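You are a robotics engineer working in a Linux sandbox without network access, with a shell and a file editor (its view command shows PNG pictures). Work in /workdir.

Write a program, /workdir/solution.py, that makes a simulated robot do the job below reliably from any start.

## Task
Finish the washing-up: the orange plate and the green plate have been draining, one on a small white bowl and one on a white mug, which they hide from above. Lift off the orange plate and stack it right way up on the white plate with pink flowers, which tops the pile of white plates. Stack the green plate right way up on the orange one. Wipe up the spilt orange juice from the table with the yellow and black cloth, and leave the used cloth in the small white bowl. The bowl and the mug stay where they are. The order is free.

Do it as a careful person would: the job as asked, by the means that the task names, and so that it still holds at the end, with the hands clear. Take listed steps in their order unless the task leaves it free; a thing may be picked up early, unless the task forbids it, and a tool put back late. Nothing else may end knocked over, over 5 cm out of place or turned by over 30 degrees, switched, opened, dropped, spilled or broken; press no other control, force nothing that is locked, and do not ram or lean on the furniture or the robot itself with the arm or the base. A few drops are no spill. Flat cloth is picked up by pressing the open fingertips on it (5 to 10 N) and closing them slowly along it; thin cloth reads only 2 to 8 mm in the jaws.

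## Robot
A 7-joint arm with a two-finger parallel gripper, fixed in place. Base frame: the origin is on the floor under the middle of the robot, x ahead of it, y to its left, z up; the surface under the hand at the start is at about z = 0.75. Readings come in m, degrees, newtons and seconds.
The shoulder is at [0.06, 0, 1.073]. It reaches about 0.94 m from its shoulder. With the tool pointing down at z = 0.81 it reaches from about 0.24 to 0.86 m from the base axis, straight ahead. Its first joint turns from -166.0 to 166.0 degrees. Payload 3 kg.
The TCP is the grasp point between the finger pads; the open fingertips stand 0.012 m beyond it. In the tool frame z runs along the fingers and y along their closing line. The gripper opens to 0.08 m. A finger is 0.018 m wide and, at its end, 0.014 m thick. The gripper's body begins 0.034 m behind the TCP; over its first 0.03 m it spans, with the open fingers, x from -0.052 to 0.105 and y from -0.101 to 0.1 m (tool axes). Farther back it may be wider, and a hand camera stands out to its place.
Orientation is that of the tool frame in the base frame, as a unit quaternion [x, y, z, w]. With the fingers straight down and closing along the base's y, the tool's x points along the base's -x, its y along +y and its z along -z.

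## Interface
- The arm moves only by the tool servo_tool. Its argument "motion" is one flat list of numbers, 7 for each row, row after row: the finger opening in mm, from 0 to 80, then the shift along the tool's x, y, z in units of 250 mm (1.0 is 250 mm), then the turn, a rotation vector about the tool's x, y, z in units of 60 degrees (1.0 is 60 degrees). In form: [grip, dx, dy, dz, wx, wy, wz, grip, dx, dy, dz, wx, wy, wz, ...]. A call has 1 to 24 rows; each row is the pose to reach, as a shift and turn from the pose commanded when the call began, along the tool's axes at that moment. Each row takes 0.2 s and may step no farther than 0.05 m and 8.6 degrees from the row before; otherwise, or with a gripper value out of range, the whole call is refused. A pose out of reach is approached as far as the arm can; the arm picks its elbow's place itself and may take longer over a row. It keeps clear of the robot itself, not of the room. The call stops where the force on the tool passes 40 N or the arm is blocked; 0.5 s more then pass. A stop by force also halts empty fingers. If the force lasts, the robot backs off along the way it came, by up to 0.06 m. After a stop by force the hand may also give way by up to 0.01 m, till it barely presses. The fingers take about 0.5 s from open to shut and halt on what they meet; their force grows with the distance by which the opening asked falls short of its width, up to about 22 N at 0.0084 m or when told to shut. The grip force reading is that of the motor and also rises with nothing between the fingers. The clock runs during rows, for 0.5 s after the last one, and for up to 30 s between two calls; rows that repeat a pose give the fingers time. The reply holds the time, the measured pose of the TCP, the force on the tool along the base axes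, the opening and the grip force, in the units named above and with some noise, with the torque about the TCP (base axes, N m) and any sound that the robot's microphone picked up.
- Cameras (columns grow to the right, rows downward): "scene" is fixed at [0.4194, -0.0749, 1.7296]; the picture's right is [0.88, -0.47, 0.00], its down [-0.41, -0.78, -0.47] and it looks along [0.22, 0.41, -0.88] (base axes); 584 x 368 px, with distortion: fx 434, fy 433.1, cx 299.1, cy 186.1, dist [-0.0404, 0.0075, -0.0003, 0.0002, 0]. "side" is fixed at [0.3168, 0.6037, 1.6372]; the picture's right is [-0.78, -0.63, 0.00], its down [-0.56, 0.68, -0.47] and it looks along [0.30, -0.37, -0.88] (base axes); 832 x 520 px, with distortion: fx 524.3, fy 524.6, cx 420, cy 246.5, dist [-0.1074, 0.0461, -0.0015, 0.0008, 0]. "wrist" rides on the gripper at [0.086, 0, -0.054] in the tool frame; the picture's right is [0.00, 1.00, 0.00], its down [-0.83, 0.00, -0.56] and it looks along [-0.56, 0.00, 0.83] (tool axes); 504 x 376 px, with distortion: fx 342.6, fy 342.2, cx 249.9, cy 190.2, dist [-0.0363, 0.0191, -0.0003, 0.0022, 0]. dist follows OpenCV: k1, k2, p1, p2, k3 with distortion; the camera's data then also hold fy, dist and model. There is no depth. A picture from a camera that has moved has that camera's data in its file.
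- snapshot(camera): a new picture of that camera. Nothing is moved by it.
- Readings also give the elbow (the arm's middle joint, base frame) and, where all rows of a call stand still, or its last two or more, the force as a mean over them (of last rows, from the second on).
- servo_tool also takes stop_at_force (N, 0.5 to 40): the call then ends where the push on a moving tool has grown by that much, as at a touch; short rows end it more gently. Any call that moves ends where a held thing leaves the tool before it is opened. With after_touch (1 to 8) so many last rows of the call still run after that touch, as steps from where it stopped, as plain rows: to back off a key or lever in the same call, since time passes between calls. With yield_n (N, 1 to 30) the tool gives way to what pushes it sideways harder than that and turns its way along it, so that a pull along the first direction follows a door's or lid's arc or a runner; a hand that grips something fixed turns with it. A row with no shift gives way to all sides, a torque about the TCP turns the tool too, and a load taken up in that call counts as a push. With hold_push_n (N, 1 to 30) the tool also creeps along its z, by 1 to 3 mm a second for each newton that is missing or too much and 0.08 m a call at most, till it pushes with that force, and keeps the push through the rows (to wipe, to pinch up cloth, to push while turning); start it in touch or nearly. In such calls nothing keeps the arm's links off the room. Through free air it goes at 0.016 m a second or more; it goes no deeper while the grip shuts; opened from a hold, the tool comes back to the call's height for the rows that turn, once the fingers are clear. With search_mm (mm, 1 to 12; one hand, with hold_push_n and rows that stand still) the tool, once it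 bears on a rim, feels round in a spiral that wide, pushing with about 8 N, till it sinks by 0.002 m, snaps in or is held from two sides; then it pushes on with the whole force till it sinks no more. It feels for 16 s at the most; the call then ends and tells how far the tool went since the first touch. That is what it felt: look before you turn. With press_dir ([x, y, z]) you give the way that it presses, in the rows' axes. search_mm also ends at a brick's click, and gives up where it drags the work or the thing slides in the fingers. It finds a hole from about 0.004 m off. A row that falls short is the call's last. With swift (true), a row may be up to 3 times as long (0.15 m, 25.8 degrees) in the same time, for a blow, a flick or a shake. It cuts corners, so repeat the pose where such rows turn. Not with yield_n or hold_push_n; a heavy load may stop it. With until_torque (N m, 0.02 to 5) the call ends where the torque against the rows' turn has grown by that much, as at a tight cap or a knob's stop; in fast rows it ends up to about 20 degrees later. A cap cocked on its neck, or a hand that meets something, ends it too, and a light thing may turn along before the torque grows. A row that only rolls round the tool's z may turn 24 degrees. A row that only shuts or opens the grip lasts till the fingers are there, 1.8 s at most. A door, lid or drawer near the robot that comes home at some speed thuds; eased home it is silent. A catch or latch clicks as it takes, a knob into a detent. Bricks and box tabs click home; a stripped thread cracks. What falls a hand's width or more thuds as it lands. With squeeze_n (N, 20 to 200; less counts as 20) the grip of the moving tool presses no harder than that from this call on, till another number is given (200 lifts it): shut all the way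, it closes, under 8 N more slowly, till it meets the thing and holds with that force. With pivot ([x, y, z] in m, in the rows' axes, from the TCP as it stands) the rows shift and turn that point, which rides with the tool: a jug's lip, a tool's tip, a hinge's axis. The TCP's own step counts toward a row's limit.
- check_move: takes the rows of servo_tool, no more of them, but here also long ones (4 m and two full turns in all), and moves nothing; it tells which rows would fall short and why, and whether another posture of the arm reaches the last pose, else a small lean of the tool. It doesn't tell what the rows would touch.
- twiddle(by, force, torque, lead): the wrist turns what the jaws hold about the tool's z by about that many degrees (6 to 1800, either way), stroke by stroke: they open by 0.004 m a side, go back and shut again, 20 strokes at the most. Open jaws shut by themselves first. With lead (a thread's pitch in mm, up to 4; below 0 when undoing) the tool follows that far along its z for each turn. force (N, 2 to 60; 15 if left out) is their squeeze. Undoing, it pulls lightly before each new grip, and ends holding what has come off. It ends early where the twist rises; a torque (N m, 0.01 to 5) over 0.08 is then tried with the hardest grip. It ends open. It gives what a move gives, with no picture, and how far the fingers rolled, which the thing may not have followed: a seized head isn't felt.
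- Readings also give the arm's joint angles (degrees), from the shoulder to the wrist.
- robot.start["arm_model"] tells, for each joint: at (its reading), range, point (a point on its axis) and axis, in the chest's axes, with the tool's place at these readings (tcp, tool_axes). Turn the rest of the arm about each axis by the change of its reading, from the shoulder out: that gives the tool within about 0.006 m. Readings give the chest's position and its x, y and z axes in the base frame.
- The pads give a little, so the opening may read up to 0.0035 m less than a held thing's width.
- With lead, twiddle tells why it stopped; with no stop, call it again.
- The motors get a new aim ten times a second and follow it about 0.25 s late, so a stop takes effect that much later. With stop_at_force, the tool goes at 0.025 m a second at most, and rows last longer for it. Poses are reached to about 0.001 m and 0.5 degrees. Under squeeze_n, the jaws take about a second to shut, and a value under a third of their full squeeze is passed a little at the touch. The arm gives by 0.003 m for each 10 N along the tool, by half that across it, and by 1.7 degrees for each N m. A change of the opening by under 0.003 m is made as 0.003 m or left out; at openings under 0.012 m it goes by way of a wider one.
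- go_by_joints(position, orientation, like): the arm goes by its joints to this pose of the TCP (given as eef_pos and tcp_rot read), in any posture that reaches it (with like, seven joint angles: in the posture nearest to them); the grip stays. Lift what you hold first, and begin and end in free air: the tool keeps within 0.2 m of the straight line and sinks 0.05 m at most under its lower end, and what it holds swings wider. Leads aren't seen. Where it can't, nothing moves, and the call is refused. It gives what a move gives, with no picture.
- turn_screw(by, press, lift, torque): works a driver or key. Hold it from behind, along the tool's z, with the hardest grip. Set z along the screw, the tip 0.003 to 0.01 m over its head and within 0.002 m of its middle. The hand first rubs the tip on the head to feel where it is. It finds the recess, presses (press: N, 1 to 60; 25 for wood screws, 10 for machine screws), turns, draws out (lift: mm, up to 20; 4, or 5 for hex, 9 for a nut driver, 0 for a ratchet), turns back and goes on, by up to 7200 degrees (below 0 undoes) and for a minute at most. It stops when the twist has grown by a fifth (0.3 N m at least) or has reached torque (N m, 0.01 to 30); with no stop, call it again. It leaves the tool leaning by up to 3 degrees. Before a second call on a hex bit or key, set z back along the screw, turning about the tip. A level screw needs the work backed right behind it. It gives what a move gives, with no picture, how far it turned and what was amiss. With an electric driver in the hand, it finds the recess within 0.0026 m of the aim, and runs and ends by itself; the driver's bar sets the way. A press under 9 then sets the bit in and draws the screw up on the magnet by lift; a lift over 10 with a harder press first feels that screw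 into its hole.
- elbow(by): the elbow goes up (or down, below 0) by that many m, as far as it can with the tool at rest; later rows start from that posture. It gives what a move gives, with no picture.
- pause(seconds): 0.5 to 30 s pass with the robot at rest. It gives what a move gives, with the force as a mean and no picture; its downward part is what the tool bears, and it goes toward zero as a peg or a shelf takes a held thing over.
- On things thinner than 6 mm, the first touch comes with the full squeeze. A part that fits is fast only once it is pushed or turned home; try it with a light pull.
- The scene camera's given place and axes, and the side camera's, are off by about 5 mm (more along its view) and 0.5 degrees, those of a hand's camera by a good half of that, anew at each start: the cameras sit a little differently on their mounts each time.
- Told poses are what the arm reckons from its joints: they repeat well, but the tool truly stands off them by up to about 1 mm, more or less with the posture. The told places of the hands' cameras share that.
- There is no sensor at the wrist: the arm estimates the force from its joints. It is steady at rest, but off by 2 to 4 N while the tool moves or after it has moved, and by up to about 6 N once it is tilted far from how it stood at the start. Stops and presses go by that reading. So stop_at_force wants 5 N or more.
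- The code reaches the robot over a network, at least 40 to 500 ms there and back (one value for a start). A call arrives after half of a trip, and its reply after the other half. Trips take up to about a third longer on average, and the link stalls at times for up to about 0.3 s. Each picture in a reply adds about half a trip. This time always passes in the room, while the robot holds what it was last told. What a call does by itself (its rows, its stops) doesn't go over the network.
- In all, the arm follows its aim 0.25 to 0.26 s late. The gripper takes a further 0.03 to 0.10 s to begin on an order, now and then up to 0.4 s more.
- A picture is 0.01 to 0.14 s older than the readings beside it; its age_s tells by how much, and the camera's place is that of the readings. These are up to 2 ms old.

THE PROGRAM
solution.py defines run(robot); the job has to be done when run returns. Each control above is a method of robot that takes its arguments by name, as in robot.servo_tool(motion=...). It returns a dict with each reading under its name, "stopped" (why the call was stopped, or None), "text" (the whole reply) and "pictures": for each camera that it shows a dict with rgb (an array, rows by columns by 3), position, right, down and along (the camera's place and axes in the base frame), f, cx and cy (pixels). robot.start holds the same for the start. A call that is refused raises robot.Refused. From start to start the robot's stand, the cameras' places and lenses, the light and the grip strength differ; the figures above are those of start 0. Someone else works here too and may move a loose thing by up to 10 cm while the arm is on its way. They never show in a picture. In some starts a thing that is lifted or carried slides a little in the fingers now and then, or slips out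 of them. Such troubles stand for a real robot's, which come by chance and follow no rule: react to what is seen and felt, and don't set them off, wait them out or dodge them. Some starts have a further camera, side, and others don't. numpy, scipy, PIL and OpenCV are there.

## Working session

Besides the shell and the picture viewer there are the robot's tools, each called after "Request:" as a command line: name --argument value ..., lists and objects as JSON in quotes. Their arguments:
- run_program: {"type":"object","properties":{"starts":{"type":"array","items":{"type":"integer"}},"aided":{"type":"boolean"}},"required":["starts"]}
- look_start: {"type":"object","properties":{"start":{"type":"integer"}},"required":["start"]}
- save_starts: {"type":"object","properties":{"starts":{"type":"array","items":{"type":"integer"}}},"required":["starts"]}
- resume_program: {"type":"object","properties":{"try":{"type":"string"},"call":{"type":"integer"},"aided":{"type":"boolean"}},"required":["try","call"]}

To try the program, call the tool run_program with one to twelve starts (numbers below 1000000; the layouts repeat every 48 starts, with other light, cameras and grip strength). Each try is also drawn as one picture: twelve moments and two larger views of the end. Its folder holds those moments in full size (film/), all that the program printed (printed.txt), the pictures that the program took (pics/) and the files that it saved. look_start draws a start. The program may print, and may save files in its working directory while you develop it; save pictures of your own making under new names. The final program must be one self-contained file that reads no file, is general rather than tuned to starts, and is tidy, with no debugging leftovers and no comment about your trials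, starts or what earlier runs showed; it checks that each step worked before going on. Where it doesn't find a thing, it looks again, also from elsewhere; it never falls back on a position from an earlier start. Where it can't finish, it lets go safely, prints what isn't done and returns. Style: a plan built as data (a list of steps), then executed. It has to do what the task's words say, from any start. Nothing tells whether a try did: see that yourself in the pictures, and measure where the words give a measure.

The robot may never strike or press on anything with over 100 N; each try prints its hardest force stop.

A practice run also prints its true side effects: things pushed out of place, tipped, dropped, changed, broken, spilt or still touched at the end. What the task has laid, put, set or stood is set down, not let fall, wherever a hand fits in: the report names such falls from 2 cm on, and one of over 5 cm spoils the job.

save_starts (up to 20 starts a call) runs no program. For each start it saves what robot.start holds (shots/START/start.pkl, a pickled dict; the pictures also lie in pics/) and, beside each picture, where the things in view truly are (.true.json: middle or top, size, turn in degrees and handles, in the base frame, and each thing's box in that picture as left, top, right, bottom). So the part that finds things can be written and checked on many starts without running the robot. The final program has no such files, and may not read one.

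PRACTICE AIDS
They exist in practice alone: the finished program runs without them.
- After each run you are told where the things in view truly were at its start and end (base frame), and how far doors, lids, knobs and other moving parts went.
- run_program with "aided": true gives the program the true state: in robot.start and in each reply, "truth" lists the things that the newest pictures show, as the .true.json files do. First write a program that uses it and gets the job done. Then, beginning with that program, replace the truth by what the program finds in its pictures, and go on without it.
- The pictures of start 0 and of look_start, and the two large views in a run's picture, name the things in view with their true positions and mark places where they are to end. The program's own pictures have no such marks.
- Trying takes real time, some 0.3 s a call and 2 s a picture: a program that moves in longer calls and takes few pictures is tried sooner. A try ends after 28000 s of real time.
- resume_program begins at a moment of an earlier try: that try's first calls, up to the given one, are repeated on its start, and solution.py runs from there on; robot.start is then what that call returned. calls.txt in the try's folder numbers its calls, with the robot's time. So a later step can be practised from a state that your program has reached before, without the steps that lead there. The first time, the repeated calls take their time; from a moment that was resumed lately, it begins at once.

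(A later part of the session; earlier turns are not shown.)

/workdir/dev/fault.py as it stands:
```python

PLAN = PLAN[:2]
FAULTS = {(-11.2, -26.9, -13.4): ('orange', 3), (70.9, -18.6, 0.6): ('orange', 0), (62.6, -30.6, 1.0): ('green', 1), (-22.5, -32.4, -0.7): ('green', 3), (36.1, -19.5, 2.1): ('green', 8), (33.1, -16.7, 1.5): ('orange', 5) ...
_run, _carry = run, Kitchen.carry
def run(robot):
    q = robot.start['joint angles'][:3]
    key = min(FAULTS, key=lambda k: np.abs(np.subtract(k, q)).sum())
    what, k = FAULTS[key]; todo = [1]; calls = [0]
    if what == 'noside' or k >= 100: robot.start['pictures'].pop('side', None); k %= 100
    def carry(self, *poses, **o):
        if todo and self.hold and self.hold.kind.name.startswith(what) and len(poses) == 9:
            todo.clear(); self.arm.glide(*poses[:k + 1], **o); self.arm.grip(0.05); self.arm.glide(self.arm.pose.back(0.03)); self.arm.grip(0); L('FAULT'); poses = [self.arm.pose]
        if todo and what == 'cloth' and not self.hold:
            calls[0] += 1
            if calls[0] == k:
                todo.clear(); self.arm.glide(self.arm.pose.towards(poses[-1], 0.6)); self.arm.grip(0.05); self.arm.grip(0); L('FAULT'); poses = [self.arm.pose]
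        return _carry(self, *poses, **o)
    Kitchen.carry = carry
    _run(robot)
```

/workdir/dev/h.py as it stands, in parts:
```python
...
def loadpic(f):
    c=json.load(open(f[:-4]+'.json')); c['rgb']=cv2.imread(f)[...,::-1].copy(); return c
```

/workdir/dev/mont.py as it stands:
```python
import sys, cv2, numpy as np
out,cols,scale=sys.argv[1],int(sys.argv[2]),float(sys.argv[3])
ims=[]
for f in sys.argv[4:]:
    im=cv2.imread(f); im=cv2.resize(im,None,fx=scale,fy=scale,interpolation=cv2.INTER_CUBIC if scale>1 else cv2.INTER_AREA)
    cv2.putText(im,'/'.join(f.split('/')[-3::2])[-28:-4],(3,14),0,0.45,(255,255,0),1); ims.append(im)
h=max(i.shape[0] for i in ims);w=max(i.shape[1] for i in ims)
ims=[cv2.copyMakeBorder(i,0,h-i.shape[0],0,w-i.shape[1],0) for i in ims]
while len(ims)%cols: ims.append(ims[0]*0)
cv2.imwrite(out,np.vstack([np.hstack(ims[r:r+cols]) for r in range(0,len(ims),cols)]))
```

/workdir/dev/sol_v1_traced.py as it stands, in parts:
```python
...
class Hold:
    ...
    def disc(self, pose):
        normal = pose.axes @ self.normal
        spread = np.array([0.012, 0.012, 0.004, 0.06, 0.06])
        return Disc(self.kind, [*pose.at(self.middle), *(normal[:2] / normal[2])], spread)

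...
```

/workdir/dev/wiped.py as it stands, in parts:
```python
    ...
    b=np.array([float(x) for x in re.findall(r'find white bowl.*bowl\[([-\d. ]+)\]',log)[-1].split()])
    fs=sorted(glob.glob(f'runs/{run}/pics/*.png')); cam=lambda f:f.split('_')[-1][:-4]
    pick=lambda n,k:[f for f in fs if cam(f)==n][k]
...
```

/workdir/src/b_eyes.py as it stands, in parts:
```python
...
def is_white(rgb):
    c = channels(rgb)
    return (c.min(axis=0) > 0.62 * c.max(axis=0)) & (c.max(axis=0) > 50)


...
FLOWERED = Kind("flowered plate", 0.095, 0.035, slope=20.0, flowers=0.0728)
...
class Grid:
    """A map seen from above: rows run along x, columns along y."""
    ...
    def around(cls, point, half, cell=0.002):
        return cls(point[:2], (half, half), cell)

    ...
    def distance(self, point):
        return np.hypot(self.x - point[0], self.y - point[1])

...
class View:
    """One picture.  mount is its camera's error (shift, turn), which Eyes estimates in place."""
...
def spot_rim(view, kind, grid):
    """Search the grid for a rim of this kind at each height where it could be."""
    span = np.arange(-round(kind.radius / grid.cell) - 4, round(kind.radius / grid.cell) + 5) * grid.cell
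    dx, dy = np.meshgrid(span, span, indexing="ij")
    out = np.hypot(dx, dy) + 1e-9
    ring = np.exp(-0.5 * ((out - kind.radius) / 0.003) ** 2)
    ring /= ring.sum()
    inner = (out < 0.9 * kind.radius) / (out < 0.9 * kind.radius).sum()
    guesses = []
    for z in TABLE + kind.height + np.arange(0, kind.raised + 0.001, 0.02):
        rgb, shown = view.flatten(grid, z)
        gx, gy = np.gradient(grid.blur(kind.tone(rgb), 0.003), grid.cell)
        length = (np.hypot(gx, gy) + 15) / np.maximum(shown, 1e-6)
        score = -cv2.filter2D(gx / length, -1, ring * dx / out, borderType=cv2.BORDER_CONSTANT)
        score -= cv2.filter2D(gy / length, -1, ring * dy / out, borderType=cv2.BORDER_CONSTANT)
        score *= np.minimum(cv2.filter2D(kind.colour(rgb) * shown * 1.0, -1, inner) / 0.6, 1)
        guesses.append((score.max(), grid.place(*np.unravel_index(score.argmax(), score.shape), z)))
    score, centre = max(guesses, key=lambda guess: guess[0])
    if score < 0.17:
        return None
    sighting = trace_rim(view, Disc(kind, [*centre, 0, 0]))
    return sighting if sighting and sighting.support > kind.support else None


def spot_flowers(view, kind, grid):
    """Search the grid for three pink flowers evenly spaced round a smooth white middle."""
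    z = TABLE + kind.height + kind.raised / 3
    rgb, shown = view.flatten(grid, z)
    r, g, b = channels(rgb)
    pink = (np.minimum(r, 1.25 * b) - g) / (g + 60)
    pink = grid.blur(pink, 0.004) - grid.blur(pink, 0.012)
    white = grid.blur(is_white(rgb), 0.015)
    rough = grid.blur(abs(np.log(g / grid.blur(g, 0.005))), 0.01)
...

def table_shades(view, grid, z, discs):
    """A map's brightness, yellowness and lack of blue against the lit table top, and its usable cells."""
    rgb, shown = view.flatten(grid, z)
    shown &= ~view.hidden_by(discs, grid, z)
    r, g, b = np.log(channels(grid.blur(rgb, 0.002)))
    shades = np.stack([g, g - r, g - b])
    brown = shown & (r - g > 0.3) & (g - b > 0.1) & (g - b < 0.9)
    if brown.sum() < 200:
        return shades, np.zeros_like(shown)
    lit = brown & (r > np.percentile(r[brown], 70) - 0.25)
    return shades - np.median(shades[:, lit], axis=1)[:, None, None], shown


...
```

```bash
cd /workdir; cat dev/mkfault.py; cat dev/trace.py; cat dev/h.py; ls runs; ls runs/012*
```

```text
import sys,pickle
# usage: mkfault.py steps start:what:k ...   what in orange/green/cloth/noside
F={}
for a in sys.argv[2:]:
    s,w,k=a.split(':'); F[tuple(pickle.load(open(f'shots/{s}/start.pkl','rb'))['joint angles'][:3])]=(w,int(k))
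open('dev/fault.py','w').write(f'''
PLAN = PLAN[:{sys.argv[1]}]
FAULTS = {F!r}
_run, _carry = run, Kitchen.carry
def run(robot):
    q = robot.start['joint angles'][:3]
    key = min(FAULTS, key=lambda k: np.abs(np.subtract(k, q)).sum())
    what, k = FAULTS[key]; todo = [1]; calls = [0]
    if what == 'noside' or k >= 100: robot.start['pictures'].pop('side', None); k %= 100
    def carry(self, *poses, **o):
        if todo and self.hold and self.hold.kind.name.startswith(what) and len(poses) == 9:
            todo.clear(); self.arm.glide(*poses[:k + 1], **o); self.arm.grip(0.05); self.arm.glide(self.arm.pose.back(0.03)); self.arm.grip(0); L('FAULT'); poses = [self.arm.pose]
        if todo and what == 'cloth' and not self.hold:
            calls[0] += 1
            if calls[0] == k:
                todo.clear(); self.arm.glide(self.arm.pose.towards(poses[-1], 0.6)); self.arm.grip(0.05); self.arm.grip(0); L('FAULT'); poses = [self.arm.pose]
        return _carry(self, *poses, **o)
    Kitchen.carry = carry
    _run(robot)
''')


# ======== dev tracing (never part of the final file)
import time, pickle
np.set_printoptions(precision=3, suppress=True, linewidth=200)
_log = None
def L(*a):
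    global _log
    _log = _log or open('log.txt', 'w'); print(*a, file=_log, flush=True)
def _s(x):
    if isinstance(x, Disc): return f"{x.kind.name}{x.centre} t{x.tilt:.1f}"
    if isinstance(x, Kind): return x.name
    if isinstance(x, Patch): return f"P{x.centre[:2]} r{x.radius:.3f} a{x.area*1e4:.0f}"
    if isinstance(x, Pose): return f"{x.position}"
    if isinstance(x, list): return f"[{len(x)}]"
    if isinstance(x, (float, np.floating)): return f"{x:.3f}"
    if callable(x): return ''
    return str(x)[:60]
def _wrap(cls, name):
    f = getattr(cls, name)
    def g(self, *a, **k):
        t0 = time.process_time()
        try: r = f(self, *a, **k)
        except Exception as e: L(cls.__name__, name, *map(_s, a), 'EXC', repr(e)[:150]); raise
        extra = ''
        if cls is Arm:
            o = self.reading; extra = f"t{o['t']} p{o['eef_pos']} F{o['contact_force']} gap{o['finger_gap']} q{np.round(o['joint angles']).astype(int).tolist()} {k or ''} {(o['stopped'] or '')[:110]}"
            L(' ', name, _s(r), extra); return r
        if cls is Eyes: extra = f"misfit {self.misfit:.0f}"
        L(cls.__name__, name, *map(_s, a), '->', _s(r), extra, '%.1fs' % (time.process_time() - t0)); return r
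    setattr(cls, name, g)
for n in ('send', 'swing'): _wrap(Arm, n)
for n in ('find', 'follow', 'patch'): _wrap(Eyes, n)
for n, v in list(vars(Kitchen).items()):
    if callable(v) and n not in ('__init__', 'obstacles', 'carry', 'view', 'locate_disc'): _wrap(Kitchen, n)
PLAN = [Step(**{**vars(s), 'act': getattr(Kitchen, s.act.__name__), 'check': s.check and getattr(Kitchen, s.check.__name__)}) for s in PLAN]

def _fn(name):
    f = globals()[name]
    def g(view, *a):
        r = f(view, *a); L('   ', name, view.camera, [_s(x * 1e4 if name == 'spot_overhang' else x) for x in r] if isinstance(r, tuple) else _s(r)); return r
    globals()[name] = g
for n in ('spot_spill', 'spot_cloth', 'spot_remains', 'spot_overhang'): _fn(n)
import sys,pickle,json,time,os,glob
exec(open('/workdir/src/a_head.py').read()+open('/workdir/src/b_eyes.py').read())
np.set_printoptions(precision=1,suppress=True,linewidth=200)
def tru(T,name):
    t=[x for x in T if x['name']==name]
    if not t: return None
    t=t[0]; c=np.array(t['centre'])
    return np.r_[c[:2],t['foot_top_z'][1]-0.0012] if 'foot_top_z' in t and t.get('tilt',0)<1.5 else c+[0,0,0.016]
def shot(s):
    return pickle.load(open(f'/workdir/shots/{s}/start.pkl','rb')), json.load(open(f'/workdir/shots/{s}/pics/000_scene.true.json'))['things']
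def top(v,g,z): return v.flatten(g,z)[0].clip(0,255).astype(np.uint8)[::-1,::-1,::-1].copy()
def sheet(ims,cols,f='/workdir/dev/m.png'):
    h=max(i.shape[0] for i in ims);w=max(i.shape[1] for i in ims)
    ims=[cv2.copyMakeBorder(i,0,h-i.shape[0],0,w-i.shape[1],0) for i in ims]
    while len(ims)%cols: ims.append(ims[0]*0)
    cv2.imwrite(f,np.vstack([np.hstack(ims[r:r+cols]) for r in range(0,len(ims),cols)]))
def loadpic(f):
    c=json.load(open(f[:-4]+'.json')); c['rgb']=cv2.imread(f)[...,::-1].copy(); return c
003_start1
004_start1
005_start1
006_start0
006_start10
006_start11
006_start12
006_start2
006_start3
006_start4
006_start5
006_start6
006_start7
006_start8
006_start9
007_start10
007_start13
007_start14
007_start15
007_start16
007_start4
007_start7
007_start9
008_start17
008_start18
009_start19
009_start20
009_start21
009_start22
009_start23
009_start24
009_start25
009_start26
009_start27
009_start28
009_start29
009_start30
010_start0
010_start10
010_start14
010_start19
010_start21
010_start22
010_start24
010_start4
011_start1
011_start4
012_start11
012_start3
012_start5
012_start6
012_start7
012_start9
runs/012_start11:
calls.txt
film
film.png
log.txt
pics
printed.txt
solution.py

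runs/012_start3:
calls.txt
film
film.png
log.txt
pics
printed.txt
solution.py

runs/012_start5:
calls.txt
film
film.png
log.txt
pics
printed.txt
solution.py

runs/012_start6:
calls.txt
film
film.png
log.txt
pics
printed.txt
solution.py

runs/012_start7:
calls.txt
film
film.png
log.txt
pics
printed.txt
solution.py

runs/012_start9:
calls.txt
film
film.png
log.txt
pics
printed.txt
solution.py
```

```bash
cd /workdir; cp -r src dev/src_v1; for s in 3 11 7; do echo == $s; cut -c1-170 runs/012_start$s/log.txt | grep -v '^  *send' | sed -n '1,40p'; ls runs/012_start$s/pics | grep png | tr '\n' ' '; done
```

```text
== 3
Eyes find orange plate [3] -> orange plate[0.575 0.161 0.837] t0.3 misfit 2 0.9s
Eyes find green plate [3] -> green plate[0.386 0.301 0.865] t0.2 misfit 4 1.0s
Eyes find flowered plate [3] -> flowered plate[0.881 0.215 0.823] t0.4 misfit 5 0.4s
Kitchen survey -> None  2.4s
  swing True t8.2 p[0.7976, 0.1952, 1.0675] F[-1.2, -0.9, -0.6] gap0.08 q[14, 46, 1, 50, 0, 84, 1]  
Eyes find flowered plate [3] -> flowered plate[0.883 0.214 0.821] t0.6 misfit 24 0.4s
Kitchen locate flowered plate  flowered plate[0.883 0.214 0.821] t0.6 -> flowered plate[0.883 0.214 0.821] t0.6  0.5s
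  swing True t14.0 p[0.4949, 0.138, 1.0799] F[-0.8, -1.7, 0.7] gap0.08 q[15, -16, 2, 135, 1, 61, 2]  
Eyes find orange plate [3] -> orange plate[0.578 0.161 0.835] t0.2 misfit 27 0.4s
Kitchen locate orange plate  orange plate[0.578 0.161 0.835] t0.2 -> orange plate[0.578 0.161 0.835] t0.2  0.4s
Kitchen grasp_azimuth orange plate[0.578 0.161 0.835] t0.2 -> -86.427  0.1s
  swing True t20.5 p[0.5674, 0.33, 0.9803] F[-3.1, 2.3, -0.6] gap0.08 q[47, 42, 1, 77, -42, 108, -131]  
Eyes find orange plate [3] -> orange plate[0.579 0.162 0.834] t0.4 misfit 30 0.7s
Eyes follow orange plate[0.579 0.162 0.834] t0.4 [3] -> orange plate[0.579 0.162 0.835] t0.6 misfit 30 0.1s
Kitchen take_plate orange plate[0.579 0.162 0.834] t0.4 -> None  1.0s
Eyes find flowered plate [3] -> flowered plate[0.884 0.215 0.82 ] t0.5 misfit 31 0.4s
FAULT
Kitchen put_plate [0.884 0.215 0.83 ] -41.366 EXC Trouble("the orange plate isn't in the fingers")
Kitchen stack orange plate flowered plate EXC Trouble("the orange plate isn't in the fingers")
Kitchen recover -> None  0.0s
  swing True t49.4 p[0.8012, 0.1944, 1.0649] F[0.1, 0.2, 0.0] gap0.0 q[16, 47, -4, 48, 3, 84, 0]  
Eyes find flowered plate [3] -> flowered plate[0.891 0.232 0.843] t0.6 misfit 42 1.2s
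Kitchen locate flowered plate  flowered plate[0.885 0.215 0.819] t0.6 -> flowered plate[0.891 0.232 0.843] t0.6  1.3s
Eyes find orange plate [3] -> orange plate[0.714 0.181 0.833] t4.0 misfit 45 1.4s
  swing True t58.6 p[0.6312, 0.1599, 1.0783] F[-0.3, -0.2, 0.2] gap0.0 q[15, 7, 1, 108, 0, 64, 2]  
Eyes find orange plate [3] -> orange plate[0.714 0.185 0.838] t4.1 misfit 54 1.4s
Kitchen locate orange plate  None -> orange plate[0.714 0.185 0.838] t4.1  3.0s
Kitchen grasp_azimuth orange plate[0.714 0.185 0.838] t4.1 -> -71.449  0.1s
  swing True t66.6 p[0.6609, 0.3475, 0.9801] F[-2.9, 4.7, 0.8] gap0.0 q[46, 53, -2, 62, -54, 102, -150]  
Eyes find orange plate [3] -> orange plate[0.714 0.185 0.838] t4.1 misfit 60 0.7s
Eyes follow orange plate[0.714 0.185 0.838] t4.1 [3] -> orange plate[0.714 0.185 0.838] t4.0 misfit 60 0.1s
Kitchen take_plate orange plate[0.714 0.185 0.838] t4.1 -> None  1.0s
Eyes find flowered plate [3] -> flowered plate[0.943 0.221 0.796] t0.2 misfit 79 4.2s
Eyes follow orange plate[0.943 0.221 0.911] t7.5 [3] -> orange plate[0.943 0.222 0.913] t7.3 misfit 79 0.1s
Kitchen release_plate -6.814 -> None  0.0s
Kitchen put_plate [0.943 0.221 0.806] -41.814 -> None  0.5s
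Kitchen stack orange plate flowered plate -> None  10.0s
  swing True t114.6 p[0.8198, 0.1918, 1.0317] F[-1.7, -0.3, -0.7] gap0.0398 q[13, 41, 1, 66, -1, 63, 2]  
Eyes find orange plate [3] -> orange plate[0.933 0.219 0.844] t13.4 misfit 88 2.3s
Kitchen locate orange plate  orange plate[0.933 0.219 0.844] t13.4 -> orange plate[0.933 0.219 0.844] t13.4  2.4s
000_scene.png 000_side.png 000_wrist.png 001_scene.png 002_wrist.png 003_side.png 006_scene.png 007_wrist.png 008_side.png 011_scene.png 012_wrist.png 013_side.png 016_scene.png 017_wrist.png 018_side.png 020_scene.png 021_wrist.png 022_side.png 027_scene.png 028_wrist.png 029_side.png 039_scene.png 040_wrist.png 041_side.png 042_scene.png 043_wrist.png 044_side.png 047_scene.png 048_wrist.png 049_side.png 052_scene.png 053_wrist.png 054_side.png 056_scene.png 057_wrist.png 058_side.png 063_scene.png 064_wrist.png 065_side.png 068_scene.png 069_wrist.png 070_side.png 084_scene.png 085_wrist.png 086_side.png 088_scene.png 089_wrist.png 090_side.png 101_scene.png 102_wrist.png 103_side.png 105_scene.png 106_wrist.png 107_side.png 117_scene.png 118_wrist.png 119_side.png == 11
Eyes find orange plate [3] -> orange plate[0.579 0.156 0.836] t0.2 misfit 3 1.1s
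Eyes find green plate [3] -> green plate[0.389 0.297 0.863] t0.3 misfit 11 1.1s
Eyes find flowered plate [3] -> flowered plate[0.886 0.207 0.821] t0.4 misfit 12 0.6s
Kitchen survey -> None  2.8s
  swing True t7.3 p[0.8028, 0.1876, 1.0651] F[0.7, -0.2, -1.7] gap0.0799 q[14, 47, 0, 49, 0, 84, 1]  
Eyes find flowered plate [3] -> flowered plate[0.886 0.209 0.82 ] t0.6 misfit 13 0.3s
Kitchen locate flowered plate  flowered plate[0.886 0.209 0.82 ] t0.6 -> flowered plate[0.886 0.209 0.82 ] t0.6  0.4s
  swing True t12.0 p[0.4965, 0.1348, 1.081] F[1.2, -0.4, -0.2] gap0.0799 q[16, -16, 1, 135, 0, 61, 2]  
Eyes find orange plate [3] -> orange plate[0.579 0.16  0.836] t0.1 misfit 17 0.4s
Kitchen locate orange plate  orange plate[0.579 0.16  0.836] t0.1 -> orange plate[0.579 0.16  0.836] t0.1  0.5s
Kitchen grasp_azimuth orange plate[0.579 0.16  0.836] t0.1 -> -86.594  0.1s
  swing True t17.6 p[0.5699, 0.3287, 0.9802] F[1.4, 0.9, -1.6] gap0.0799 q[48, 42, -1, 77, -42, 107, -132]  
Eyes find orange plate [3] -> orange plate[0.581 0.16  0.834] t0.1 misfit 19 0.6s
Eyes follow orange plate[0.581 0.16  0.834] t0.1 [3] -> orange plate[0.58  0.16  0.835] t0.2 misfit 19 0.1s
Kitchen take_plate orange plate[0.581 0.16  0.834] t0.1 -> None  0.9s
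Eyes find flowered plate [3] -> flowered plate[0.887 0.212 0.818] t0.8 misfit 20 0.4s
FAULT
Kitchen put_plate [0.887 0.212 0.828] -41.539 EXC Trouble("the orange plate isn't in the fingers")
Kitchen stack orange plate flowered plate EXC Trouble("the orange plate isn't in the fingers")
Kitchen recover -> None  0.0s
  swing True t42.3 p[0.804, 0.192, 1.0628] F[0.8, -0.4, -1.5] gap0.0 q[16, 48, -2, 48, 1, 84, 0]  
Eyes find flowered plate [3] -> flowered plate[0.893 0.231 0.839] t0.2 misfit 46 1.1s
Kitchen locate flowered plate  flowered plate[0.887 0.212 0.818] t0.9 -> flowered plate[0.893 0.231 0.839] t0.2  1.1s
Eyes find orange plate [3] -> None misfit 46 1.0s
  swing True t49.7 p[0.4778, 0.304, 0.995] F[1.8, -0.5, -2.0] gap0.0 q[29, 0, 7, 130, 0, 50, 4]  
Eyes find orange plate [3] -> None misfit 46 0.9s
  swing True t53.5 p[0.464, -0.0005, 0.9949] F[1.0, 0.3, -1.9] gap0.0 q[0, -19, -1, 151, 0, 48, 0]  
Eyes find orange plate [3] -> None misfit 46 0.9s
  swing True t57.3 p[0.5099, -0.2745, 0.9944] F[1.0, 0.1, -1.6] gap0.0 q[-27, 2, -4, 128, 0, 50, 31]  
Eyes find orange plate [3] -> None misfit 46 0.9s
  swing True t62.5 p[0.7496, 0.2801, 0.995] F[-0.1, -0.7, -1.7] gap0.0 q[22, 40, 1, 70, 0, 69, -31]  
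Eyes find orange plate [3] -> None misfit 46 1.0s
  swing True t66.9 p[0.7146, 0.0006, 0.9939] F[1.7, -1.2, -0.2] gap0.0 q[0, 22, 0, 100, 0, 58, 0]  
Eyes find orange plate [3] -> None misfit 46 1.0s
  swing True t71.3 p[0.7216, -0.3143, 0.9961] F[0.8, -0.7, -1.2] gap0.0 q[-25, 38, 0, 75, 0, 67, -2]  
Eyes find orange plate [3] -> None misfit 46 0.9s
Kitchen locate orange plate  None EXC Trouble('the orange plate is nowhere to be seen')
Kitchen stack orange plate flowered plate EXC Trouble('the orange plate is nowhere to be seen')
Kitchen recover -> None  0.0s
  swing True t75.3 p[0.7707, 0.2009, 1.0661] F[0.8, -0.2, -1.8] gap0.0 q[16, 29, 0, 81, 0, 60, 2]  
000_scene.png 000_side.png 000_wrist.png 001_scene.png 002_wrist.png 003_side.png 006_scene.png 007_wrist.png 008_side.png 010_scene.png 011_wrist.png 012_side.png 015_scene.png 016_wrist.png 017_side.png 019_scene.png 020_wrist.png 021_side.png 026_scene.png 027_wrist.png 028_side.png 038_scene.png 039_wrist.png 040_side.png 041_scene.png 042_wrist.png 043_side.png 046_scene.png 047_wrist.png 048_side.png 050_scene.png 051_wrist.png 052_side.png 054_scene.png 055_wrist.png 056_side.png 059_scene.png 060_wrist.png 061_side.png 063_scene.png 064_wrist.png 065_side.png 067_scene.png 068_wrist.png 069_side.png 071_scene.png 072_wrist.png 073_side.png 075_scene.png 076_wrist.png 077_side.png 079_scene.png 080_wrist.png 081_side.png 082_scene.png 083_wrist.png 084_side.png 086_scene.png 087_wrist.png 088_side.png 090_scene.png 091_wrist.png 092_side.png 094_scene.png 095_wrist.png 096_side.png 098_scene.png 099_wrist.png 100_side.png 102_scene.png 103_wrist.png 104_side.png 106_scene.png 107_wrist.png 108_side.png 110_scene.png 111_wrist.png 112_side.png 113_scene.png 114_wrist.png 115_side.png 117_scene.png 118_wrist.png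 119_side.png 121_scene.png 122_wrist.png 123_side.png 125_scene.png 126_wrist.png 127_side.png 129_scene.png 130_wrist.png 131_side.png 133_scene.png 134_wrist.png 135_side.png 137_scene.png 138_wrist.png 139_side.png == 7
Eyes find orange plate [3] -> orange plate[0.581 0.162 0.829] t0.2 misfit 3 1.0s
Eyes find green plate [3] -> green plate[0.391 0.301 0.858] t0.3 misfit 5 1.0s
Eyes find flowered plate [3] -> flowered plate[0.888 0.214 0.811] t0.3 misfit 7 0.4s
Kitchen survey -> None  2.6s
  swing True t7.4 p[0.8041, 0.1945, 1.0558] F[1.0, -1.1, -0.9] gap0.08 q[14, 48, 1, 48, -1, 84, 1]  
Eyes find flowered plate [3] -> flowered plate[0.888 0.213 0.811] t0.3 misfit 7 0.3s
Kitchen locate flowered plate  flowered plate[0.888 0.213 0.811] t0.3 -> flowered plate[0.888 0.213 0.811] t0.3  0.4s
  swing True t11.9 p[0.4984, 0.1372, 1.0744] F[1.6, -1.1, -0.8] gap0.08 q[14, -15, 3, 135, 1, 60, 1]  
Eyes find orange plate [3] -> orange plate[0.581 0.161 0.829] t0.3 misfit 9 0.4s
Kitchen locate orange plate  orange plate[0.581 0.161 0.829] t0.3 -> orange plate[0.581 0.161 0.829] t0.3  0.4s
Kitchen grasp_azimuth orange plate[0.581 0.161 0.829] t0.3 -> -86.556  0.1s
  swing True t17.2 p[0.5717, 0.3252, 0.9805] F[0.9, -0.6, -0.4] gap0.08 q[46, 39, 0, 80, -39, 102, -132]  
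Eyes find orange plate [3] -> orange plate[0.579 0.159 0.832] t0.1 misfit 15 0.5s
Eyes follow orange plate[0.579 0.159 0.832] t0.1 [3] -> orange plate[0.579 0.158 0.833] t0.5 misfit 15 0.1s
Kitchen take_plate orange plate[0.579 0.159 0.832] t0.1 -> None  0.8s
Eyes find flowered plate [3] -> flowered plate[0.885 0.211 0.815] t0.4 misfit 16 0.5s
Eyes follow orange plate[0.885 0.21  0.88 ] t7.3 [3] -> orange plate[0.882 0.211 0.881] t7.5 misfit 16 0.1s
Kitchen release_plate -41.589 -> None  0.0s
Kitchen put_plate [0.885 0.211 0.825] -41.589 -> None  0.2s
Kitchen stack orange plate flowered plate -> None  2.5s
  swing True t51.2 p[0.8021, 0.1914, 1.069] F[0.1, -0.2, -1.2] gap0.0398 q[15, 48, -1, 47, 1, 86, 1]  
Eyes find orange plate [3] -> orange plate[0.884 0.216 0.828] t4.0 misfit 19 0.9s
Kitchen locate orange plate  orange plate[0.884 0.216 0.828] t4.0 -> orange plate[0.884 0.216 0.828] t4.0  1.0s
Kitchen is_stacked orange plate flowered plate -> True  1.0s
  swing True t53.9 p[0.8006, 0.195, 1.0725] F[-2.2, 0.1, -0.3] gap0.0398 q[15, 48, -1, 46, 1, 86, 1]  
Eyes find orange plate [3] -> orange plate[0.884 0.216 0.828] t4.0 misfit 46 0.8s
Kitchen locate orange plate  orange plate[0.884 0.216 0.828] t4.0 -> orange plate[0.884 0.216 0.828] t4.0  0.9s
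  swing True t59.4 p[0.3206, 0.2468, 1.1056] F[-0.2, -1.6, 1.1] gap0.0398 q[41, -36, 2, 147, 1, 68, 5]  
Eyes find green plate [3] -> green plate[0.389 0.299 0.861] t0.2 misfit 50 0.6s
Kitchen locate green plate  green plate[0.389 0.299 0.861] t0.2 -> green plate[0.389 0.299 0.861] t0.2  0.7s
Kitchen grasp_azimuth green plate[0.389 0.299 0.861] t0.2 -> -64.446  0.0s
  swing True t64.8 p[0.3216, 0.4399, 0.9798] F[-0.7, -3.0, 0.0] gap0.0398 q[72, 27, 2, 101, -37, 102, -122]  
Eyes find green plate [3] -> green plate[0.389 0.299 0.861] t0.2 misfit 53 0.7s
Eyes follow green plate[0.389 0.299 0.861] t0.2 [3] -> green plate[0.389 0.299 0.861] t0.6 misfit 53 0.1s
Kitchen take_plate green plate[0.389 0.299 0.861] t0.2 -> None  0.9s
Eyes find orange plate [3] -> orange plate[0.884 0.216 0.829] t4.0 misfit 61 0.9s
FAULT
Kitchen put_plate [0.884 0.216 0.836] -41.257 EXC Trouble("the green plate isn't in the fingers")
Kitchen stack green plate orange plate EXC Trouble("the green plate isn't in the fingers")
Kitchen recover -> None  0.0s
000_scene.png 000_side.png 000_wrist.png 001_scene.png 002_wrist.png 003_side.png 006_scene.png 007_wrist.png 008_side.png 010_scene.png 011_wrist.png 012_side.png 015_scene.png 016_wrist.png 017_side.png 019_scene.png 020_wrist.png 021_side.png 026_scene.png 027_wrist.png 028_side.png 031_scene.png 032_wrist.png 033_side.png 046_scene.png 047_wrist.png 048_side.png 050_scene.png 051_wrist.png 052_side.png 055_scene.png 056_wrist.png 057_side.png 060_scene.png 061_wrist.png 062_side.png 064_scene.png 065_wrist.png 066_side.png 071_scene.png 072_wrist.png 073_side.png 083_scene.png 084_wrist.png 085_side.png 086_scene.png 087_wrist.png 088_side.png 091_scene.png 092_wrist.png 093_side.png 096_scene.png 097_wrist.png 098_side.png 100_scene.png 101_wrist.png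 102_side.png 110_scene.png 111_wrist.png 112_side.png 114_scene.png 115_wrist.png 116_side.png 118_scene.png 119_wrist.png 120_side.png 122_scene.png 123_wrist.png 124_side.png 131_scene.png 132_wrist.png 133_side.png 135_scene.png 136_wrist.png 137_side.png 139_scene.png 140_wrist.png 141_side.png 143_scene.png 144_wrist.png 145_side.png 
```

```bash
cd /workdir; python dev/mont.py dev/m.png 3 0.8 runs/012_start11/pics/{038_scene,039_wrist,040_side,046_scene,047_wrist,048_side}.png; python - <<E
import cv2; print(cv2.imread('/workdir/dev/m.png').shape)
E
```

```text
(832, 1998, 3)
```

View /workdir/dev/m.png

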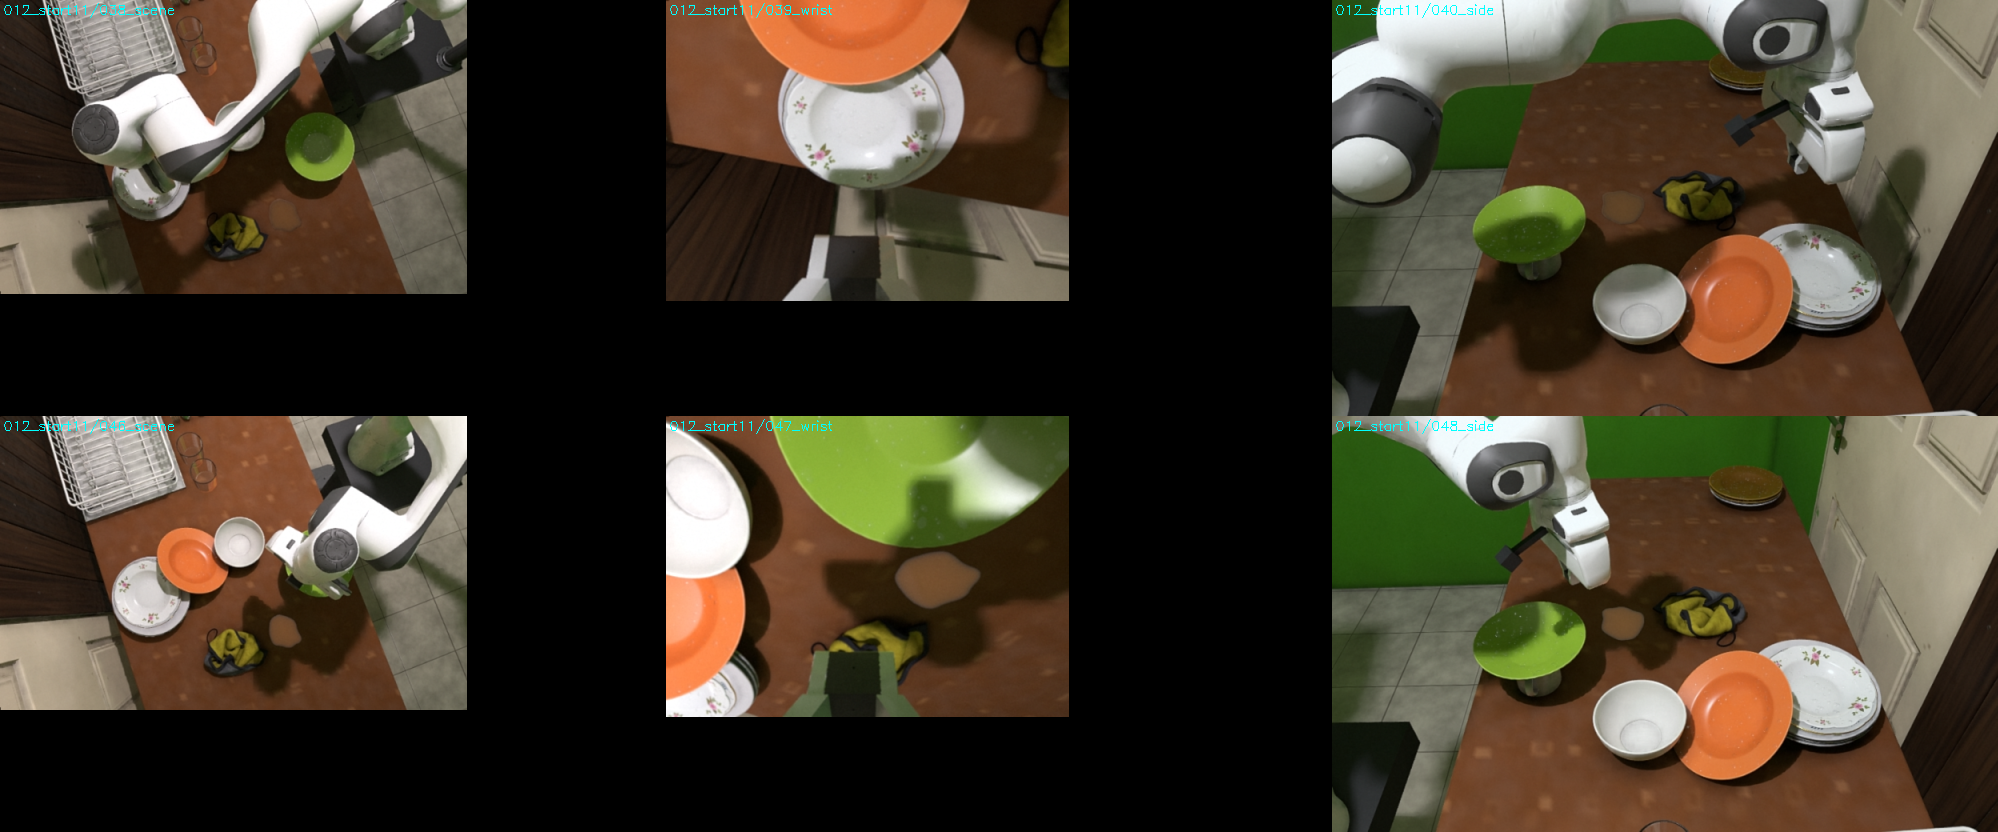

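```bash
cd /workdir; cat > dev/t7.py <<'E'
import sys; sys.path.insert(0,'dev')
from h import *
np.set_printoptions(precision=3)
src=open('src/b_eyes.py').read()
Y0=lambda s:.21 if s%4==0 and s<=16 else .11 if s in(1,5,9,13,17,20,23) else .16
# instrument
code=src[src.index('def spot_flowers'):src.index('def table_shades')].replace("    return sighting\n","    t=trios[strength.argmax()]; d=grid.distance(disc.centre); INFO[:]=[*np.sort(pink[t[:,0],t[:,1]]), np.ptp(sides[strength.argmax()]), is_white(rgb)[(d<0.09)&shown].mean()]\n    return sighting\n")
INFO=[]; exec(code)
rows=[]
for run in sorted(glob.glob('runs/012_*'))+sorted(glob.glob('runs/009_*'))[:8]:
    s=int(run.split('start')[1]); fs=sorted(glob.glob(run+'/pics/*.png'))
    fs=fs[:39] if '012_start3' in run or '012_start11' in run else fs[:24]
    P=np.array([.886,Y0(s)+.051,.82])
    for f in fs:
        cam=f.split('_')[-1][:-4]; v=View(cam,loadpic(f),np.zeros(6))
        r=spot_flowers(v,FLOWERED,Grid.around(P,0.25,0.003))
        if r: rows.append((f[5:],cam,r.disc.centre-P,list(INFO)))
pickle.dump(rows,open('/tmp/rows.pkl','wb'))
for cam in('scene','side','wrist'):
    G=np.array([[*i,i[0]/i[2],e[2]] for f,c,e,i in rows if c==cam and np.hypot(*e[:2])<0.016 and abs(e[2])<0.017])
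    print(cam,len(G),'\n min',G.min(0),'\n 5%',np.percentile(G,5,0),'\n max',G.max(0))
for f,c,e,i in rows:
    if not(np.hypot(*e[:2])<0.016 and abs(e[2])<0.017): print(f,e,np.array(i))
E
python dev/t7.py
```

```text
scene 78 
 min [ 0.021  0.085  0.091  0.     0.956  0.125 -0.015] 
 5% [ 0.068  0.087  0.094  0.     0.999  0.717 -0.012] 
 max [0.155 0.181 0.185 0.011 1.    0.954 0.008]
side 97 
 min [ 0.06   0.088  0.113  0.     0.979  0.4   -0.01 ] 
 5% [ 0.061  0.095  0.119  0.     0.986  0.412 -0.008] 
 max [0.155 0.168 0.203 0.006 1.    0.847 0.007]
wrist 15 
 min [ 0.109  0.115  0.146  0.     0.984  0.658 -0.01 ] 
 5% [ 0.112  0.141  0.156  0.     0.988  0.674 -0.007] 
 max [0.17  0.196 0.203 0.004 0.999 0.939 0.001]
012_start11/pics/039_wrist.png [0.004 0.015 0.026] [0.042 0.054 0.187 0.015 0.941]
012_start11/pics/040_side.png [0.017 0.01  0.008] [0.039 0.056 0.158 0.011 0.924]
012_start11/pics/042_wrist.png [0.004 0.015 0.026] [0.04  0.055 0.188 0.015 0.944]
012_start11/pics/043_side.png [0.018 0.011 0.006] [0.04  0.058 0.159 0.01  0.915]
012_start11/pics/046_scene.png [ 0.022 -0.009 -0.031] [0.047 0.144 0.151 0.013 0.981]
012_start11/pics/048_side.png [-0.015  0.016  0.026] [0.041 0.056 0.06  0.013 0.834]
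012_start11/pics/050_scene.png [ 0.022 -0.009 -0.031] [0.047 0.144 0.151 0.013 0.981]
012_start11/pics/052_side.png [-0.015  0.016  0.025] [0.042 0.056 0.059 0.016 0.835]
012_start11/pics/054_scene.png [ 0.022 -0.009 -0.031] [0.048 0.143 0.153 0.013 0.982]
012_start11/pics/056_side.png [-0.015  0.016  0.026] [0.04  0.055 0.056 0.013 0.833]
012_start11/pics/061_side.png [-0.016  0.016  0.027] [0.051 0.055 0.058 0.006 0.828]
012_start3/pics/006_scene.png [-0.036  0.022  0.035] [0.021 0.031 0.077 0.01  0.97 ]
012_start3/pics/039_scene.png [-0.073  0.039 -0.017] [0.034 0.044 0.05  0.018 0.803]
012_start3/pics/040_wrist.png [0.009 0.021 0.016] [0.04  0.04  0.165 0.004 0.92 ]
012_start3/pics/041_side.png [0.002 0.048 0.061] [0.057 0.06  0.106 0.008 0.935]
012_start3/pics/043_wrist.png [0.009 0.021 0.016] [0.039 0.041 0.165 0.006 0.92 ]
012_start3/pics/044_side.png [0.002 0.047 0.061] [0.058 0.063 0.103 0.008 0.935]
012_start3/pics/049_side.png [0.013 0.086 0.066] [0.034 0.042 0.117 0.012 0.777]
012_start3/pics/052_scene.png [-0.03   0.024  0.072] [0.055 0.06  0.107 0.014 0.826]
012_start3/pics/054_side.png [0.004 0.023 0.043] [0.032 0.044 0.061 0.015 0.953]
012_start3/pics/056_scene.png [-0.011  0.036  0.028] [0.056 0.06  0.11  0.015 0.923]
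012_start3/pics/058_side.png [0.015 0.025 0.03 ] [0.056 0.056 0.096 0.012 0.984]
012_start3/pics/063_scene.png [ 0.043  0.011 -0.028] [0.026 0.049 0.1   0.014 0.865]
012_start3/pics/065_side.png [ 0.063 -0.018 -0.046] [0.032 0.053 0.055 0.007 0.643]
012_start5/pics/039_scene.png [0.184 0.189 0.025] [0.021 0.025 0.031 0.003 0.849]
012_start7/pics/000_scene.png [-0.002  0.002 -0.018] [0.126 0.133 0.144 0.    1.   ]
012_start7/pics/001_scene.png [-0.002  0.002 -0.018] [0.125 0.13  0.142 0.    1.   ]
012_start7/pics/010_scene.png [-0.002  0.002 -0.018] [0.126 0.132 0.145 0.    1.   ]
012_start7/pics/015_scene.png [-0.002  0.002 -0.018] [0.124 0.131 0.146 0.    1.   ]
012_start7/pics/019_scene.png [-0.002  0.002 -0.019] [0.123 0.132 0.146 0.    1.   ]
012_start7/pics/026_scene.png [-0.002  0.002 -0.018] [0.124 0.133 0.144 0.    1.   ]
012_start7/pics/032_wrist.png [-0.009 -0.175 -0.006] [0.036 0.048 0.052 0.011 0.495]
012_start9/pics/000_scene.png [-0.004  0.002 -0.019] [0.083 0.102 0.104 0.002 1.   ]
012_start9/pics/001_scene.png [-0.004  0.002 -0.019] [0.084 0.102 0.103 0.002 1.   ]
012_start9/pics/006_scene.png [-0.165  0.111  0.028] [0.038 0.058 0.094 0.011 0.897]
012_start9/pics/011_scene.png [-0.004  0.002 -0.019] [0.087 0.106 0.111 0.002 1.   ]
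012_start9/pics/033_wrist.png [-0.02  -0.018  0.003] [0.037 0.054 0.073 0.015 0.622]
009_start19/pics/032_wrist.png [ 0.085 -0.09   0.014] [0.035 0.039 0.052 0.015 0.819]
009_start22/pics/006_scene.png [ 0.01  -0.013  0.002] [0.072 0.075 0.109 0.004 0.914]
009_start24/pics/033_wrist.png [-0.019 -0.041 -0.001] [0.027 0.037 0.057 0.011 0.901]
009_start25/pics/027_side.png [0.091 0.208 0.013] [0.022 0.028 0.038 0.002 0.871]
009_start25/pics/030_wrist.png [ 0.03  -0.107  0.009] [0.048 0.051 0.058 0.015 0.946]
009_start25/pics/031_side.png [0.112 0.18  0.018] [0.03  0.04  0.043 0.014 0.848]
009_start26/pics/030_wrist.png [ 0.041 -0.119 -0.003] [0.046 0.049 0.052 0.012 0.754]
```

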